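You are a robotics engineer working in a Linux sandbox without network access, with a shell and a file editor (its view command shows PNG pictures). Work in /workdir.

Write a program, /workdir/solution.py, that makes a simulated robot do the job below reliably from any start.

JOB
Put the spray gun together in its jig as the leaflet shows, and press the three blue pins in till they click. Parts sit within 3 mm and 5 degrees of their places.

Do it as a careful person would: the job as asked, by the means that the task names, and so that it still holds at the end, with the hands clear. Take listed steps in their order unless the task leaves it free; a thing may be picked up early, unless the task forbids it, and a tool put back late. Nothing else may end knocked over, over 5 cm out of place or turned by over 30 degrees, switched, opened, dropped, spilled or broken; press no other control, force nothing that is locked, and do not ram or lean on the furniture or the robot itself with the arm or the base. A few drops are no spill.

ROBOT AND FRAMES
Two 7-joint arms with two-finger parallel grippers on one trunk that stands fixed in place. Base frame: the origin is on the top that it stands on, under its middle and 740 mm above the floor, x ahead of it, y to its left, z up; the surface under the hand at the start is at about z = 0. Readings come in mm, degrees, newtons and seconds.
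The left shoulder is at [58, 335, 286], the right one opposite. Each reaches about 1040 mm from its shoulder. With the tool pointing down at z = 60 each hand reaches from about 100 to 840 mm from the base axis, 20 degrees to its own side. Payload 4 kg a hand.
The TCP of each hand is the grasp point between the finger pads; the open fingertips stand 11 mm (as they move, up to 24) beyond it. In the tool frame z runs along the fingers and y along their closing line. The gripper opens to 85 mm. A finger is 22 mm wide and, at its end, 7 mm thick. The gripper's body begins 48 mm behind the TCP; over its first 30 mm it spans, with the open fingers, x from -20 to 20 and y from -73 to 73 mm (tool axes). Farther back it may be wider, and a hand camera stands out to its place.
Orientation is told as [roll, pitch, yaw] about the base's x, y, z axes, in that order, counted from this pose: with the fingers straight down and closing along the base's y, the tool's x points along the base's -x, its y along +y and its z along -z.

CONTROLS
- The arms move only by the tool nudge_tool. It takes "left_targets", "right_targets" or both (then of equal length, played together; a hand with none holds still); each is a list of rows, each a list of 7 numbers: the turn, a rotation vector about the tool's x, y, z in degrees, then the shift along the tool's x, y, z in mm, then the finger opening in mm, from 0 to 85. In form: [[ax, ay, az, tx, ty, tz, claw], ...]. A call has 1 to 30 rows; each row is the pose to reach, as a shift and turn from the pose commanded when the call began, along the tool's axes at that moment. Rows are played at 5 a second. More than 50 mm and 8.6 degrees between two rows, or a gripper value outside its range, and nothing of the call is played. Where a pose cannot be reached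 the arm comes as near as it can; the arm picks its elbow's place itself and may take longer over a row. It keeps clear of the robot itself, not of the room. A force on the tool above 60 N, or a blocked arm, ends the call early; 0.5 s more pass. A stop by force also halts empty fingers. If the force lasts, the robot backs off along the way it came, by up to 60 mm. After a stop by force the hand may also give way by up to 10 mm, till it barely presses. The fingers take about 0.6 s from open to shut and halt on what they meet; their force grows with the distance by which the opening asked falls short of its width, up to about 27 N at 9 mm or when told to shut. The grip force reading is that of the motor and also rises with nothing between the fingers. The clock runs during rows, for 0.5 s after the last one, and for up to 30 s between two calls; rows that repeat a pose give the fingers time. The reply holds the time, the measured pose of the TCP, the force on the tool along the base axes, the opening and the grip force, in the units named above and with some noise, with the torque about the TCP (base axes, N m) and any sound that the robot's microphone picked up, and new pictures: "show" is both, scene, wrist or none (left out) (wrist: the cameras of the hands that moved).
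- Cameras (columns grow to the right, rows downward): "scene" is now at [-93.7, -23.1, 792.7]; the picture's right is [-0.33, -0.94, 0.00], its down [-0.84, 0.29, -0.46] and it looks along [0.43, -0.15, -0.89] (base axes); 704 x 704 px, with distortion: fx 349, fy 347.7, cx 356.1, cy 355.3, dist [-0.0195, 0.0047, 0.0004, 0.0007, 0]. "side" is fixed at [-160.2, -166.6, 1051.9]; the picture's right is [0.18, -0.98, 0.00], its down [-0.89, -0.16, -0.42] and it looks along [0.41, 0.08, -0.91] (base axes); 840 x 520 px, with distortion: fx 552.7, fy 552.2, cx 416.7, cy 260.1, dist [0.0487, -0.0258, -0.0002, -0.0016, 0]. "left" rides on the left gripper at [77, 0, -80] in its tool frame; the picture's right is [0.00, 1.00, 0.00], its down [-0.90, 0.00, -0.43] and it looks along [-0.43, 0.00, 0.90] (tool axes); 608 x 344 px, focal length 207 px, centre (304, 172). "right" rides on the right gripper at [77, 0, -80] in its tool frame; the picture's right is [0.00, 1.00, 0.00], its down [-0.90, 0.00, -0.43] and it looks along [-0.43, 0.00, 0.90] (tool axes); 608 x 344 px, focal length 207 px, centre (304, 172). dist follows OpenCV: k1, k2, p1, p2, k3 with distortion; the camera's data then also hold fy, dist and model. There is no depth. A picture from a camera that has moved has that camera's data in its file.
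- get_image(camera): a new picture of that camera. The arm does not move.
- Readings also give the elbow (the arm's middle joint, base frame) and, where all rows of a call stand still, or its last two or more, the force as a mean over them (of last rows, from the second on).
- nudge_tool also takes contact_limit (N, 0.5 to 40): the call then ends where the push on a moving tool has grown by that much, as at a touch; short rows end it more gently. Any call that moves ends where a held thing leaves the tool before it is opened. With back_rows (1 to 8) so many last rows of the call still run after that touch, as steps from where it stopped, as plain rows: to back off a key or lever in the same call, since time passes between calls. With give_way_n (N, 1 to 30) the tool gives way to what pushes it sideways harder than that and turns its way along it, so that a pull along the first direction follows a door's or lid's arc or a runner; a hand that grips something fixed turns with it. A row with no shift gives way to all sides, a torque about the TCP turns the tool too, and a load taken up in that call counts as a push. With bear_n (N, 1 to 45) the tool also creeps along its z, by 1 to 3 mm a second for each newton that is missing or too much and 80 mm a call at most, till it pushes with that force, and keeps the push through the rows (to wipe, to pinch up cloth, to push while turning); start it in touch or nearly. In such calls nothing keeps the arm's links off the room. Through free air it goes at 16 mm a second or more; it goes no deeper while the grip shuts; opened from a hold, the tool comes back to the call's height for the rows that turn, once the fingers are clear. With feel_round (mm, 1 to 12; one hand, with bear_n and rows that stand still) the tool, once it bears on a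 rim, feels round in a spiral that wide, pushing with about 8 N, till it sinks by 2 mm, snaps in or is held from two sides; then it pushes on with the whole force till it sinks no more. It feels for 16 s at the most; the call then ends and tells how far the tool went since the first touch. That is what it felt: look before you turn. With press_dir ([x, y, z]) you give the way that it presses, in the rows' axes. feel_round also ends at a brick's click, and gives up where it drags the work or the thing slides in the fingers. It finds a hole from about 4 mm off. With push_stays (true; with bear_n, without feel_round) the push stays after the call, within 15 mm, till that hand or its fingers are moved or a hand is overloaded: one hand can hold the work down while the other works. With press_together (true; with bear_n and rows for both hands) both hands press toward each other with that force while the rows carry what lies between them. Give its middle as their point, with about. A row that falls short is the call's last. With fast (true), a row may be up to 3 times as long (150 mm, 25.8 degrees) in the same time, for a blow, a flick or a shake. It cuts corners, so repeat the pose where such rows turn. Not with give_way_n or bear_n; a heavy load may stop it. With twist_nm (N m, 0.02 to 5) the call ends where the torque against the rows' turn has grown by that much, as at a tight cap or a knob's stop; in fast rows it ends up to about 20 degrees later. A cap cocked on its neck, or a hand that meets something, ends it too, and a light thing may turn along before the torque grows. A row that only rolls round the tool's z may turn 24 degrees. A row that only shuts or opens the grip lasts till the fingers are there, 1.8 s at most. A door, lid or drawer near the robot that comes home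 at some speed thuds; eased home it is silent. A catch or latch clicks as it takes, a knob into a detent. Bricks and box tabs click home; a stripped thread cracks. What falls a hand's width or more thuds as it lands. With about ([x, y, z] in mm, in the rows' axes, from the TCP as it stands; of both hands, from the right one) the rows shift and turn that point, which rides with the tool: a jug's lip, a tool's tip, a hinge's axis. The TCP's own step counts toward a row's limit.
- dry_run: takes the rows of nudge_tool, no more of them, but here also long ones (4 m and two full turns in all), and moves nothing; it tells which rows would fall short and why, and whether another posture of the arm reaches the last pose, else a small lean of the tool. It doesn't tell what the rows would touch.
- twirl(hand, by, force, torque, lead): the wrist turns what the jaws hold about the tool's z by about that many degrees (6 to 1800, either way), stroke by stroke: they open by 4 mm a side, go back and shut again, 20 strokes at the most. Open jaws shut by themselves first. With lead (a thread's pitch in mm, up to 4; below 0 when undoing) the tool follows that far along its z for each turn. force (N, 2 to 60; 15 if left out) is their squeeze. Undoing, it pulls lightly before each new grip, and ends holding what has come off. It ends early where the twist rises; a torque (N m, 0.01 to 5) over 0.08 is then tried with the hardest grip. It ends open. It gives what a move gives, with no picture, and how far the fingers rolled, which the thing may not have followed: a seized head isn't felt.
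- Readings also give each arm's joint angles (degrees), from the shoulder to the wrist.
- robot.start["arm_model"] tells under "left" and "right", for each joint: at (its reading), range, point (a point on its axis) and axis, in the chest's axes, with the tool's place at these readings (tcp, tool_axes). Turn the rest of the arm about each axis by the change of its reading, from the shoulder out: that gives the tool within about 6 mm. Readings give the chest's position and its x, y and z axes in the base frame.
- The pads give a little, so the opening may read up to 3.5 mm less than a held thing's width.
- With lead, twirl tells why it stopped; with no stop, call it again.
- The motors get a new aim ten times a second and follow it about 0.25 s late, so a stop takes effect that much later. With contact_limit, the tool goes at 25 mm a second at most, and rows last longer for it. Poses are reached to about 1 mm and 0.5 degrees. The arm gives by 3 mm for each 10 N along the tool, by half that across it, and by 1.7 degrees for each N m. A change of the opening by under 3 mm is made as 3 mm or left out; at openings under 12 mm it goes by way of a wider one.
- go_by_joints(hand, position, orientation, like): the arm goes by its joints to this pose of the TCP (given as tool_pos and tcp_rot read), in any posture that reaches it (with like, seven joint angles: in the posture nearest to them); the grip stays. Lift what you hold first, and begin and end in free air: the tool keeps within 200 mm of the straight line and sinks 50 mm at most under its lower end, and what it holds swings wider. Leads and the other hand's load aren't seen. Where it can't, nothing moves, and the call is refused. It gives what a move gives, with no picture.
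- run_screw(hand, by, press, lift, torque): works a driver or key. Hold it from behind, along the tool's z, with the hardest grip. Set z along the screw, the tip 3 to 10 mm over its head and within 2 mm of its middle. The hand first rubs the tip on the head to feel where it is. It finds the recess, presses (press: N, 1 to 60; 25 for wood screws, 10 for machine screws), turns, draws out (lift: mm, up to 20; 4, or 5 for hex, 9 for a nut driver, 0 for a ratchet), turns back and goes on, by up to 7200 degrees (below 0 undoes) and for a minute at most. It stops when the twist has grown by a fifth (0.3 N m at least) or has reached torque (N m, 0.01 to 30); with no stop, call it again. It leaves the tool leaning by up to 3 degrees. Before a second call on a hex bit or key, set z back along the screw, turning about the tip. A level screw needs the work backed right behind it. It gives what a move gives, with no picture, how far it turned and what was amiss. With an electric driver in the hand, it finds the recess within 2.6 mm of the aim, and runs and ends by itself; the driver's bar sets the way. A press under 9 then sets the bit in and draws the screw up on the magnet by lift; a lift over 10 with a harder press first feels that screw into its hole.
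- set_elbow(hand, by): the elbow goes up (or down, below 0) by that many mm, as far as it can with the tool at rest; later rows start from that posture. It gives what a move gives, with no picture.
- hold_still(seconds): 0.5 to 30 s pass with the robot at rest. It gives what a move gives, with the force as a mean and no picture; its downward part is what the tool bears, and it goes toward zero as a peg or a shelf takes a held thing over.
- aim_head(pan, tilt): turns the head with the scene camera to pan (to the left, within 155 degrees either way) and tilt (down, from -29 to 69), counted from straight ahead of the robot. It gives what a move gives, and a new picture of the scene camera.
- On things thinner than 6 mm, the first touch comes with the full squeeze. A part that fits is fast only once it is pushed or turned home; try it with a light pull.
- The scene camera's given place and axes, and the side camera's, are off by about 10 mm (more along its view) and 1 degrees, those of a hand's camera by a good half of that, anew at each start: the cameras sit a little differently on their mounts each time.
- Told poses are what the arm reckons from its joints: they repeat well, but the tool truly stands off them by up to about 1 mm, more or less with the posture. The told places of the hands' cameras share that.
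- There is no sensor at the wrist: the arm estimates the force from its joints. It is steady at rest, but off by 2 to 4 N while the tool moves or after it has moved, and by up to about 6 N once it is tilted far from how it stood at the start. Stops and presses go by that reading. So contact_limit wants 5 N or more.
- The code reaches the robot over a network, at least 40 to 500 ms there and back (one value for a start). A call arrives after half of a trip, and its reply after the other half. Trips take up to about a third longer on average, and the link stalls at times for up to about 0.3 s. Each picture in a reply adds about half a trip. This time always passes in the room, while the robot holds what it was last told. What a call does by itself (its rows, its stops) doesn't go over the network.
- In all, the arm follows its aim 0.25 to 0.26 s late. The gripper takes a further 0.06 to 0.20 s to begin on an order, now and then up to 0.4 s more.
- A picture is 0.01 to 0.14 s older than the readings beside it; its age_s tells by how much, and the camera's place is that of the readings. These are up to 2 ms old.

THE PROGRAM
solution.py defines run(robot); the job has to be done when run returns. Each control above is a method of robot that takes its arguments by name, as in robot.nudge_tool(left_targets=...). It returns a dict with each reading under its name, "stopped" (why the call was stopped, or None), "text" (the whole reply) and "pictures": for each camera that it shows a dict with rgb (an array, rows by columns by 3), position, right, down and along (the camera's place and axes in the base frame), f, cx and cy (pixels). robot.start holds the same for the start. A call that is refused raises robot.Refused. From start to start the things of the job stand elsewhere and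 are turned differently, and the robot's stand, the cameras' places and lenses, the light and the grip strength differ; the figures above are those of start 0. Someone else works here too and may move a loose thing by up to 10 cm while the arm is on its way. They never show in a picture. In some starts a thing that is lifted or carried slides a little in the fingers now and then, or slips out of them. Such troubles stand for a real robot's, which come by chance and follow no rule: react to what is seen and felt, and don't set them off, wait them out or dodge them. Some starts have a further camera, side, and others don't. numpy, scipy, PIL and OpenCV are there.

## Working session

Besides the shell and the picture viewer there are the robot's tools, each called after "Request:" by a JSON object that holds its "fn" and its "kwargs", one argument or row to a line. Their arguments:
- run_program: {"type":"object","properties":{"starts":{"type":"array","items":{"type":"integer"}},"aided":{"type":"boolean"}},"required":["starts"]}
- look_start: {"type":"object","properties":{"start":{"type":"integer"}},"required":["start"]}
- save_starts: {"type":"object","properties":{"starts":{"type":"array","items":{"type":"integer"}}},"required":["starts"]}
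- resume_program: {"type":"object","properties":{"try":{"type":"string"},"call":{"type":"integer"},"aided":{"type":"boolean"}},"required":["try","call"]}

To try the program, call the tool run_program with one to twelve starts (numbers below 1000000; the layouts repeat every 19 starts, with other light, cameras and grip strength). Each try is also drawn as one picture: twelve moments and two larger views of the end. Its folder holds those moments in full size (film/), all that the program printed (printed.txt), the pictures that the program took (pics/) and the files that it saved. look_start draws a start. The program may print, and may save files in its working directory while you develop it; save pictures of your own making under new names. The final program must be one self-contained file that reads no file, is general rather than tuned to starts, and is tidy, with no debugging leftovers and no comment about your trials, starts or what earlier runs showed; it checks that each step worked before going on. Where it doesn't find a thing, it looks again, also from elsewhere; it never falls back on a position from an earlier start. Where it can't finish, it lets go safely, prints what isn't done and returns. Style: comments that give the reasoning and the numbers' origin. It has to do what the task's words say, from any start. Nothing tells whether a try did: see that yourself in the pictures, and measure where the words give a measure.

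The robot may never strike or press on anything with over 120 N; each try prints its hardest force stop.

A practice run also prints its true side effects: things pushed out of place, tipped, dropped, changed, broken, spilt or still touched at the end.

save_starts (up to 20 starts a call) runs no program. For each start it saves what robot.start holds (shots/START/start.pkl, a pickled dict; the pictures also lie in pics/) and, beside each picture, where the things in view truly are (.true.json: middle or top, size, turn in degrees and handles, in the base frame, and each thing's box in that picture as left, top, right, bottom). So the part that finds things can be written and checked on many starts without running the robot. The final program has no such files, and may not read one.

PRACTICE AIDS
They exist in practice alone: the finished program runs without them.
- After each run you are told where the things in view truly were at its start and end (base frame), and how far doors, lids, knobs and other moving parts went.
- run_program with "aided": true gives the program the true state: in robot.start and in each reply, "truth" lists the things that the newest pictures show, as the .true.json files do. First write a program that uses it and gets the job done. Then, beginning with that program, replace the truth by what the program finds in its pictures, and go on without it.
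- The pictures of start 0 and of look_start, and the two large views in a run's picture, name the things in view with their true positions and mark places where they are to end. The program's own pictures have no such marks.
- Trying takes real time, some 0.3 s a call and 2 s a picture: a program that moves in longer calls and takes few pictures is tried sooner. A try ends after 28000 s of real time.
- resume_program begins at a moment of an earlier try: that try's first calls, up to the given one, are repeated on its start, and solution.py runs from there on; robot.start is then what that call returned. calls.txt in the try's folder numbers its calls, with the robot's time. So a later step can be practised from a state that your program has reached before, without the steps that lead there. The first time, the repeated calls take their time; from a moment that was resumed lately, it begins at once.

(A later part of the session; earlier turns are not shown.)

```bash
cd /workdir; grep -n "" runs/048_start144/log.txt 2>/dev/null | sed -n '1,5p'; ls runs/048_start144; grep -n "#2[6-9][0-9]\|#30[0-9]" runs/048_start144/log.txt | cut -c1-220 | head -80
```

```text
1:===== safety catch at call 0
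2:    fit v2 SHELL [ 0.3 -1.3 -0.2] 0.94/115
3:  #3 10s l go (173.3,639.8,340.2|-20,0,0) q[7,17,98,99,-17,84,-66]  
4:  #5 13s r go (399.1,-115.1,154.3|-30,0,25) q[18,34,-1,96,-20,69,142]  
5:    fit v6 SHELL [ 5.7 -4.8  2.1] 0.50/338
calls.txt
ck171.pkl.gz
ck192.pkl.gz
ck230.pkl.gz
ck285.pkl.gz
ck306.pkl.gz
ck31.pkl.gz
ck352.pkl.gz
ck363.pkl.gz
ck378.pkl.gz
ck394.pkl.gz
ck402.pkl.gz
ck412.pkl.gz
ck424.pkl.gz
ck436.pkl.gz
ck44.pkl.gz
ck455.pkl.gz
ck505.pkl.gz
ck512.pkl.gz
ck519.pkl.gz
ck58.pkl.gz
ck71.pkl.gz
ck92.pkl.gz
film
film.png
fits.pkl
log.txt
pics
printed.txt
solution.py
t002.pkl.gz
t004.pkl.gz
t006.pkl.gz
t009.pkl.gz
t011.pkl.gz
t016.pkl.gz
t019.pkl.gz
t024.pkl.gz
t031.pkl.gz
t033.pkl.gz
t038.pkl.gz
t044.pkl.gz
t046.pkl.gz
t051.pkl.gz
t058.pkl.gz
t060.pkl.gz
t065.pkl.gz
t071.pkl.gz
t074.pkl.gz
t076.pkl.gz
t078.pkl.gz
t083.pkl.gz
t092.pkl.gz
t095.pkl.gz
t102.pkl.gz
t107.pkl.gz
t109.pkl.gz
t114.pkl.gz
t118.pkl.gz
t120.pkl.gz
t126.pkl.gz
t130.pkl.gz
t132.pkl.gz
t134.pkl.gz
t136.pkl.gz
t142.pkl.gz
t149.pkl.gz
t152.pkl.gz
t154.pkl.gz
t159.pkl.gz
t167.pkl.gz
t171.pkl.gz
t173.pkl.gz
t175.pkl.gz
t180.pkl.gz
t187.pkl.gz
t190.pkl.gz
t192.pkl.gz
t194.pkl.gz
t200.pkl.gz
t204.pkl.gz
t206.pkl.gz
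t210.pkl.gz
t215.pkl.gz
t226.pkl.gz
t230.pkl.gz
t232.pkl.gz
t235.pkl.gz
t237.pkl.gz
t240.pkl.gz
t243.pkl.gz
t246.pkl.gz
t251.pkl.gz
t254.pkl.gz
t260.pkl.gz
t265.pkl.gz
t267.pkl.gz
t269.pkl.gz
t275.pkl.gz
t279.pkl.gz
t281.pkl.gz
t283.pkl.gz
t285.pkl.gz
t287.pkl.gz
t289.pkl.gz
t291.pkl.gz
t294.pkl.gz
t299.pkl.gz
t306.pkl.gz
t309.pkl.gz
t311.pkl.gz
t313.pkl.gz
t315.pkl.gz
t320.pkl.gz
t328.pkl.gz
t331.pkl.gz
t333.pkl.gz
t338.pkl.gz
t345.pkl.gz
t352.pkl.gz
t355.pkl.gz
t357.pkl.gz
t361.pkl.gz
t363.pkl.gz
t366.pkl.gz
t368.pkl.gz
t371.pkl.gz
t373.pkl.gz
t376.pkl.gz
t378.pkl.gz
t382.pkl.gz
t385.pkl.gz
t387.pkl.gz
t390.pkl.gz
t394.pkl.gz
t397.pkl.gz
t400.pkl.gz
t402.pkl.gz
t405.pkl.gz
t407.pkl.gz
t410.pkl.gz
t412.pkl.gz
t416.pkl.gz
t419.pkl.gz
t422.pkl.gz
t424.pkl.gz
t428.pkl.gz
t432.pkl.gz
t434.pkl.gz
t436.pkl.gz
t440.pkl.gz
t444.pkl.gz
t446.pkl.gz
t451.pkl.gz
t455.pkl.gz
t457.pkl.gz
t460.pkl.gz
t467.pkl.gz
t470.pkl.gz
t473.pkl.gz
t475.pkl.gz
t479.pkl.gz
t481.pkl.gz
t484.pkl.gz
t486.pkl.gz
t488.pkl.gz
t491.pkl.gz
t493.pkl.gz
t495.pkl.gz
t499.pkl.gz
t500.pkl.gz
t503.pkl.gz
t505.pkl.gz
t508.pkl.gz
t510.pkl.gz
t512.pkl.gz
t515.pkl.gz
t517.pkl.gz
t519.pkl.gz
t523.pkl.gz
t528.pkl.gz
t530.pkl.gz
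t532.pkl.gz
t534.pkl.gz
v002.pkl
v004.pkl
v006.pkl
v009.pkl
v011.pkl
v015.pkl
v016.pkl
v019.pkl
v021.pkl
v027.pkl
v031.pkl
v033.pkl
v035.pkl
v040.pkl
v044.pkl
v046.pkl
v048.pkl
v054.pkl
v058.pkl
v060.pkl
v062.pkl
v067.pkl
v071.pkl
v074.pkl
v076.pkl
v078.pkl
v080.pkl
v088.pkl
v092.pkl
v095.pkl
v099.pkl
v109.pkl
v111.pkl
v120.pkl
v123.pkl
v132.pkl
v134.pkl
v136.pkl
v139.pkl
v152.pkl
v154.pkl
v156.pkl
v163.pkl
v167.pkl
v173.pkl
v175.pkl
v177.pkl
v190.pkl
v192.pkl
v194.pkl
v197.pkl
v206.pkl
v210.pkl
v212.pkl
v222.pkl
v226.pkl
v232.pkl
v235.pkl
v237.pkl
v240.pkl
v242.pkl
v243.pkl
v246.pkl
v251.pkl
v254.pkl
v257.pkl
v267.pkl
v272.pkl
v281.pkl
v283.pkl
v285.pkl
v287.pkl
v289.pkl
v294.pkl
v296.pkl
v301.pkl
v306.pkl
v309.pkl
v311.pkl
v313.pkl
v315.pkl
v317.pkl
v331.pkl
v333.pkl
v335.pkl
v342.pkl
v347.pkl
v352.pkl
v355.pkl
v357.pkl
v361.pkl
v363.pkl
v366.pkl
v371.pkl
v373.pkl
v376.pkl
v378.pkl
v382.pkl
v385.pkl
v390.pkl
v394.pkl
v397.pkl
v400.pkl
v402.pkl
v405.pkl
v410.pkl
v412.pkl
v416.pkl
v419.pkl
v422.pkl
v424.pkl
v428.pkl
v432.pkl
v434.pkl
v436.pkl
v440.pkl
v444.pkl
v451.pkl
v455.pkl
v457.pkl
v460.pkl
v463.pkl
v465.pkl
v467.pkl
v470.pkl
v473.pkl
v475.pkl
v479.pkl
v484.pkl
v486.pkl
v491.pkl
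v495.pkl
v499.pkl
v503.pkl
v505.pkl
v508.pkl
v510.pkl
v512.pkl
v515.pkl
v517.pkl
v519.pkl
v523.pkl
v528.pkl
v532.pkl
v534.pkl
512:  #260 753s l nu (222.2,75.5,74.2|167,0,-32) gap 4.8 F[2, 0, 1] off[ 1.3 -0.3 -0.9]  
515:  #261 763s l go (237.4,143.7,76.4|44,18,54) q[1,53,-13,112,-24,66,143] off[ 0.9 -0.  -0.4]  
517:  #262 765s l go (239.0,151.2,76.5|30,-0,60) q[-10,57,-24,112,-18,63,154] off[ 1.  -0.2 -0.3]  
519:  #263 768s l nu (238.9,151.2,29.3|30,-0,60) gap 4.8 F[1, 1, -1] off[ 1.1 -0.3 -0.4]  
522:  #264 770s l nu (239.0,151.2,29.3|30,-0,60) gap 10.8 F[1, 1, -1] off[ 0.3 -0.2  0.1]  
524:  #265 773s l nu (252.5,159.1,64.4|30,-0,60) gap 84.7 F[1, 1, -1]  
526:  #266 778s l go (254.8,140.5,71.4|0,0,25) q[17,36,-18,119,-4,48,150]  
533:  #268 789s l go (187.1,556.6,294.9|-73,-8,-4) q[22,19,102,110,-13,82,-22]  
534:  #269 792s l go (172.8,640.3,340.5|-20,-0,0) q[0,30,108,99,-28,91,-50]  
535:  #270 799s r go (466.0,-211.2,185.7|227,0,0) q[-12,29,-42,100,22,59,10]  
536:  #271 805s r go (220.5,141.0,87.4|188,0,-0) q[61,41,-16,93,13,48,-75]  
539:  #273 810s r nu (219.8,139.6,42.4|188,0,-0) gap 13.2 F[0, 0, -2]  
540:  #274 811s r nu (219.8,139.8,42.7|188,0,-0) gap 4.8 F[0, 0, -1]  
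541:  #275 813s r nu (219.3,139.9,91.1|188,0,-0) gap 4.8 F[0, 0, -1] off[ 0.7 -0.  -0.2]  
543:  #276 816s r go (330.4,-98.7,90.9|180,0,-0) q[27,28,-18,120,15,34,-55] off[ 0.5  0.1 -0.4]  
545:  #277 818s r nu (330.3,-98.3,71.6|180,-0,-0) gap 4.8 F[0, 0, 2] off[ 0.7 -0.2 -0.7] TOUCH 
548:  #278 819s r nu (330.5,-98.2,71.6|180,-0,-0) gap 10.8 F[0, 1, 1] off[ 0.5 -0.1 -0.7]  
549:  #279 822s r nu (330.7,-98.7,116.2|180,-0,-0) gap 85.1 F[1, -1, 1]  
552:  #280 827s r go (300.4,-81.0,77.2|150,-0,25) q[94,34,36,127,13,26,-104]  
559:  #282 835s r go (419.5,-182.2,133.4|201,0,-30) q[22,44,0,83,0,83,-1]  
560:  #284 836s r go (353.9,-89.0,85.9|201,0,-30) q[34,47,-1,88,-6,75,-10]  
565:  #286 844s r go (280.6,-146.7,95.5|120,0,25) q[91,32,39,127,5,39,-118]  
571:  #288 847s r go (312.4,-69.0,77.4|120,0,25) q[85,40,32,112,3,45,-119]  
578:  #290 860s r go (259.7,-598.4,302.4|189,-0,4) q[19,16,94,106,-20,76,89]  
579:  #291 862s r go (172.7,-640.7,340.4|200,0,0) q[7,14,96,99,-14,82,110]  
580:  #292 868s l go (237.3,171.7,188.8|105,-18,-32) q[108,29,55,119,5,67,21]  
581:  #293 871s l go (259.6,1.3,133.4|9,-0,-30) q[96,26,19,121,36,39,62]  
582:  #295 874s l go (304.7,-103.3,85.6|9,0,-30) q[88,41,14,102,33,40,68]  
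585:  #297 879s l nu (322.8,-99.4,43.3|8,-0,-30) gap 25.3 F[4, 1, 0]  
586:  #298 880s l nu (322.3,-101.1,43.8|8,-0,-30) gap 12.3 F[5, -3, -1]  
590:  #299 883s l nu (322.0,-99.2,85.7|8,0,-30) gap 12.3 F[4, 0, -6] off[-10.   -3.3   9.5]  
600:  #300 887s l go (287.2,-163.3,85.2|-50,-0,-30) q[59,37,-17,115,90,20,75] off[-5.8 -3.5 13.4]  
613:  #302 891s l nu (286.5,-164.1,64.8|-50,-0,-31) gap 12.3 F[3, -1, -3] off[-7.8 -3.9 11.4]  
624:  #303 894s l nu (285.7,-162.9,52.2|-50,0,-31) gap 12.3 F[2, 0, -5] FEEL off[-10.7  -4.3   9.1] stopped in row 2 (left hand): it sank and bears again, or is held from two sides; the comm 
634:  #304 896s l nu (285.7,-163.0,52.1|-50,-0,-31) gap 18.0 F[2, 1, -3] off[-10.4  -4.1   9.7]  
639:  #305 899s l nu (279.1,-156.1,94.4|-50,-0,-31) gap 85.1 F[3, 1, -2]  
646:  #307 906s l go (310.1,-148.3,95.6|44,-0,17) q[36,46,-30,88,6,46,75]  
647:  #308 907s l go (315.8,-146.6,95.8|60,-0,25) q[31,44,-29,97,-7,34,75]  
```

```bash
cd /workdir; diff -r tmp/src_b src | head -300
```

```text
diff -r tmp/src_b/g_grips.py src/g_grips.py
108,110c108,110
< def on_end(height):
<     """With x upward."""
<     return frame((0, 0, height), (0, -90, 0))
---
> def on_end(height, way=1):
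>     """With x upward, or the other way."""
>     return frame((0, 0, height), (0, -90 * way, 0))
124a125,131
> def plucks(rests, rest, width, cost):
>     """Grips from straight above on the top 6 to 8 mm of a small part on end, for a tight spot."""
>     grips = [grip for aside in (0, 5, -5)
>              for grip in pinches(aside, 0, [0], 19, width, (0,), cost + abs(aside) / 4, room=4)]
>     return regrasped(grips, rests[rest], rest)
> 
> 
153a161,162
> SPRING_RESTS = [lying(5.5), on_end(12.5)]
> PIN_RESTS = [lying(5.75), on_end(0), on_end(26.8, -1)]
179c188
<     "spring", SPRING, [SPRING], [lying(5.5), on_end(12.5)],
---
>     "spring", SPRING, [SPRING], SPRING_RESTS,
184c193,194
<            + nips(7.5, [0], -3.5, 11, [-30], 8)),  # this one lays it down if it stands on end
---
>            + nips(7.5, [0], -3.5, 11, [-30], 8)  # this one lays it down if it stands on end
>            + plucks(SPRING_RESTS, 1, 11, 20)),
208c218
<     f"pin {number}", PIN, [PIN], [lying(5.75), on_end(0)],
---
>     f"pin {number}", PIN, [PIN], PIN_RESTS,
213,215c223,225
<            + nips(24, [0], -4.5, 4.8, [-30], 15)),  # this one lays it down if it stands on its head
<     places=[flat(*hole, yaw, TOP + 26.8 - 10) @ frame(turn=(0, 90, 0))
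<             for yaw in range(0, 360, 20)],
---
>            + nips(24, [0], -4.5, 4.8, [-30], 15)  # this one lays it down if it stands on its head
>            + plucks(PIN_RESTS, 1, 4.8, 27) + plucks(PIN_RESTS, 2, 11.5, 3)),
>     places=[flat(*hole, yaw, TOP - 10) @ PIN_RESTS[2] for yaw in range(0, 360, 20)],
diff -r tmp/src_b/i_find.py src/i_find.py
104a105,111
> def fit_on_end(part, view, pose):
>     """Fit a pin on its head or on its point, whichever does better: from above they look alike."""
>     flipped = about(carry(pose, PIN.middle), 0, 180 * pose[:3, 1]) @ pose
>     finds = [fit_near(part, [view], way, LEVEL) for way in (pose, flipped)]
>     return max(finds, key=lambda find: find[1])
> 
> 
179,180c186,187
<         if part.shape is PIN and not part.stands(pose):
<             return fit_pin(part, views, pose)
---
>         if part.shape is PIN:
>             return fit_on_end(part, view, pose) if part.stands(pose) else fit_pin(part, views, pose)
182,183d188
<         if part.shape is PIN and level[1] < 0.68:  # the head of a lying pin alone makes up 0.6
<             return pose, 0.0
250,251c255,256
<             else:  # a pin on its head is a mere dot from above: it counts only on the open bench
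<                 backdrop = "bench" if part.stands(rest) else None
---
>             else:  # a pin on end is a mere dot from above: off the jig, it needs bench round it
>                 backdrop = "bench" if part.stands(rest) and level == 0 else None
260c265,266
<                     # On the bench a toppled catch comes to 1.7, the valve's brass to 1.25.
---
>                     # On the bench a toppled catch comes to 1.7, but the valve's brass to 1.25; a
>                     # pin to 1.5 or more, but a sliver of some big blue thing to about 1.
262,263c268,269
<                     least = 1.4 * (odd and part is CATCH_PART and level == 0)
<                     if share > SURE and score + share > least:
---
>                     least = 1.4 * (odd and part is CATCH_PART) + 1.2 * (part.shape is PIN)
>                     if share > SURE and (level or score + share > least):
264a271,286
> 
>     def confirm(self, part, views, pose):
>         """The pose of a part that was spotted at this one, or None if it is gone.
> 
>         From straight above, a toppled lever looks much the same on two of its sides.  From a
>         slant, the wrong one has well under two thirds of its outline on edges.
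>         """
>         seen, share = self.locate(part, views, pose)
>         if part in (CATCH_PART, TRIGGER_PART) and share < 0.65:
>             near = carry(pose, part.shape.middle)
>             finds = self.candidates(part, views[-1], near,
>                                     lambda spot: np.linalg.norm((spot - near)[:2]) < 20)
>             _, best = max(finds, key=lambda find: find[0], default=(0, pose))
>             if best[2, :3] @ pose[2, :3] < 0.5:  # another side is up
>                 return best
>         return seen if share > SURE else None
diff -r tmp/src_b/j_job.py src/j_job.py
194,195c194,195
<         seen, share = self.finder.locate(part, views, pose)
<         if share < SURE:
---
>         seen = self.finder.confirm(part, views, pose)
>         if seen is None:
```

```bash
cd /workdir; sed -n '543,600p' runs/048_start144/log.txt | cut -c1-230; grep -n "def clear_ways" -A45 src/*.py | cut -c1-140
```

```text
  #276 816s r go (330.4,-98.7,90.9|180,0,-0) q[27,28,-18,120,15,34,-55] off[ 0.5  0.1 -0.4]  
      TRUTH push pin [331, -99, 62, 78, 180]
  #277 818s r nu (330.3,-98.3,71.6|180,-0,-0) gap 4.8 F[0, 0, 2] off[ 0.7 -0.2 -0.7] TOUCH 
      TRUTH push pin [331, -98, 43, 78, 180]
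    lower pin 3 short 22.6
  #278 819s r nu (330.5,-98.2,71.6|180,-0,-0) gap 10.8 F[0, 1, 1] off[ 0.5 -0.1 -0.7]  
  #279 822s r nu (330.7,-98.7,116.2|180,-0,-0) gap 85.1 F[1, -1, 1]  
STOOD pin 3 1 [-49. -59.] 6.0
    options (330.6,-98.7,6.0|[ -0. -90.  -0.]) 120 rF84:34.3 rF84:35.3 rF84:35.6 lF84:38.3 rub 48.1
  #280 827s r go (300.4,-81.0,77.2|150,-0,25) q[94,34,36,127,13,26,-104]  
    fit v281 PIN [-0.6 -0.3  0.  -4.8  0.3] 0.29/35
    fit v281 PIN [ 1.4  0.4  0.   0.  -0.   0.5] 0.53/17
    fit v281 PIN [-0.7  0.7  0.   0.   0.   0.1] 0.74/19
    fit v281 PIN [-0.8  0.1  0.   0.   0.   0.1] 0.68/19
    fit v281 PIN [ 1.4 -0.2  0.   0.  -0.   0.6] 0.53/17
    options (329.9,-98.7,32.8|[ 7.  89.8 -7. ]) 0 rD0:12.1 rD1:14.5 lD0:15.5 rD0:16.8 rub 5.5
  #282 835s r go (419.5,-182.2,133.4|201,0,-30) q[22,44,0,83,0,83,-1]  
  #284 836s r go (353.9,-89.0,85.9|201,0,-30) q[34,47,-1,88,-6,75,-10]  
    fit v285 PIN [-7.3 -2.8  0.   0.  -0.   0.1] 0.45/29
    fit v285 PIN [-9.1  0.2  0.  -0.  -0.  -0.1] 0.21/29
Setback: the pin 3 isn't where it was.
===== pin 3 at call 285
  #286 844s r go (280.6,-146.7,95.5|120,0,25) q[91,32,39,127,5,39,-118]  
    fit v287 PLATE [ 0.5 -0.5 -0.1  0.1] 1.00/159
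    fit v287 PLATE+GUN [-0.   0.  -0.   0.  -0.9  0.3  0.1  0.1] 1.00/159 0.91/323
    blob v287 (298.0,-176.7,50.9|[ 69.3  69.3 -69.3]) moved [0. 0.] 0.0
    sits pin 3 False
    options (329.9,-98.7,32.8|[ 7.  89.8 -7. ]) 120 rD0:0.5 rD0:0.7 rD0:0.8 rD0:1.1 rub 23.1
  #288 847s r go (312.4,-69.0,77.4|120,0,25) q[85,40,32,112,3,45,-119]  
    fit v289 PIN [ 0.3 -0.9  0.  -0.4  0.1] 0.36/33
    fit v289 PIN [ 1.1  0.1  0.   0.  -0.   0.6] 0.47/17
    fit v289 PIN [-0.5  0.4  0.   0.  -0.  -0.1] 0.68/19
    fit v289 PIN [-0.4 -0.1  0.   0.  -0.  -0.1] 0.63/19
    fit v289 PIN [ 1.1 -0.2  0.   0.  -0.   0.3] 0.47/17
    options (329.9,-99.1,32.8|[ 16.5  88.9 -16.5]) 0 lD0:17.3 lD0:17.9 rD0:18.0 lD1:19.1 rub 6.5
  #290 860s r go (259.7,-598.4,302.4|189,-0,4) q[19,16,94,106,-20,76,89]  
  #291 862s r go (172.7,-640.7,340.4|200,0,0) q[7,14,96,99,-14,82,110]  
  #292 868s l go (237.3,171.7,188.8|105,-18,-32) q[108,29,55,119,5,67,21]  
  #293 871s l go (259.6,1.3,133.4|9,-0,-30) q[96,26,19,121,36,39,62]  
  #295 874s l go (304.7,-103.3,85.6|9,0,-30) q[88,41,14,102,33,40,68]  
    fit v296 PIN [ 9.4  2.2  0.  -0.   0.  -0.5] 0.55/29
    fit v296 PIN [-2.4 -4.5 -0.  -0.  -0.  -0. ] 0.13/31
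  #297 879s l nu (322.8,-99.4,43.3|8,-0,-30) gap 25.3 F[4, 1, 0]  
  #298 880s l nu (322.3,-101.1,43.8|8,-0,-30) gap 12.3 F[5, -3, -1]  
      TRUTH safety catch [295, -122, 20, -69, 0]
      TRUTH trigger [354, -101, 20, -87, 2]
      TRUTH push pin [331, -100, 43, 84, 179]
  #299 883s l nu (322.0,-99.2,85.7|8,0,-30) gap 12.3 F[4, 0, -6] off[-10.   -3.3   9.5]  
      TRUTH safety catch [295, -120, 65, -68, 7]
      TRUTH trigger [353, -98, 58, -85, 7]
      TRUTH gun valve [348, -74, 59, -89, 7]
      TRUTH gun cover [364, -95, 64, -89, 7]
      TRUTH trigger spring [418, -73, 50, -89, 12]
      TRUTH push pin [421, -20, 56, 136, 7]
      TRUTH push pin [429, -156, 53, 119, 7]
      TRUTH push pin [330, -98, 85, 85, 179]
      TRUTH gun shell [363, -95, 57, -89, 7]
  #300 887s l go (287.2,-163.3,85.2|-50,-0,-30) q[59,37,-17,115,90,20,75] off[-5.8 -3.5 13.4]  
src/j_job.py:505:    def clear_ways(self, part, pose):
src/j_job.py-506-        """The possible ways to pick the part up, and whether it is too hemmed in for them.
src/j_job.py-507-
src/j_job.py-508-        Fingers that close on a wall along with a small part would lift the shell.
src/j_job.py-509-        """
src/j_job.py-510-        ways = [way for way in self.options(part, pose) if way.cost < np.inf]
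src/j_job.py-511-        if not part.small or part.stands(pose):
src/j_job.py-512-            return ways, False
src/j_job.py-513-        rooms = self.rooms()
src/j_job.py-514-        rubs = [rooms[way.arm].rub(carry(way.grip.tool(pose), way.grip.points)) for way in ways]
src/j_job.py-515-        least = min(rubs, default=np.inf)
src/j_job.py-516-        limit = FREE if least <= FREE else GRAZING
src/j_job.py-517-        # In the shell a graze is put up with only where two drags have found no better place.
src/j_job.py-518-        wary = self.over_jig(part, pose) and self.drags[part] < 2
src/j_job.py-519-        hemmed = least > (FREE if wary else GRAZING)
src/j_job.py-520-        return [way for way, rub in zip(ways, rubs) if rub <= limit], hemmed
src/j_job.py-521-
src/j_job.py-522-    def fetch(self, part):
src/j_job.py-523-        """Take the part and put it in; it is first moved if it lies badly for that."""
src/j_job.py-524-        station, pose = self.station, self.find(part)
src/j_job.py-525-        for _ in range(7):  # enough to drag it out, turn it over twice and set it down afresh
src/j_job.py-526-            ways, hemmed = self.clear_ways(part, pose)
src/j_job.py-527-            if hemmed and self.drags[part] < DRAGS and self.drag(part, pose):
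src/j_job.py-528-                pose = self.find(part)
src/j_job.py-529-                continue
src/j_job.py-530-            if not ways:
src/j_job.py-531-                raise Mishap(f"no hand can take the {part.name} as it lies")
src/j_job.py-532-            _, arm, self.grip, place, planned = ways[0]
src/j_job.py-533-            other = next(other for other in station.arms if other is not arm)
src/j_job.py-534-            if self.grip in part.passing and other.mount is None:
src/j_job.py-535-                self.take_over(other)  # its camera has to be measured while its hand is empty
src/j_job.py-536-            if part is COVER_PART and place is not None:
src/j_job.py-537-                self.take_over(arm)
src/j_job.py-538-                self.review(self.grip.tool(station.jig @ place))
src/j_job.py-539-            self.take_over(arm)
src/j_job.py-540-            pose, room = self.sight(part, planned), station.room(arm)
src/j_job.py-541-            now, before = (self.grip_cost(arm, at, self.grip, room) for at in (pose, planned))
src/j_job.py-542-            if now > before + 3:
src/j_job.py-543-                continue  # as it truly lies, another grip may suit it better
src/j_job.py-544-            self.pick(part, pose)
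src/j_job.py-545-            if place is not None:
src/j_job.py-546-                return self.insert(part, place)
src/j_job.py-547-            if self.grip in part.passing:
src/j_job.py-548-                self.hand_over(part, other)
src/j_job.py-549-            self.set_down(part)
src/j_job.py-550-            pose = self.find(part)
```

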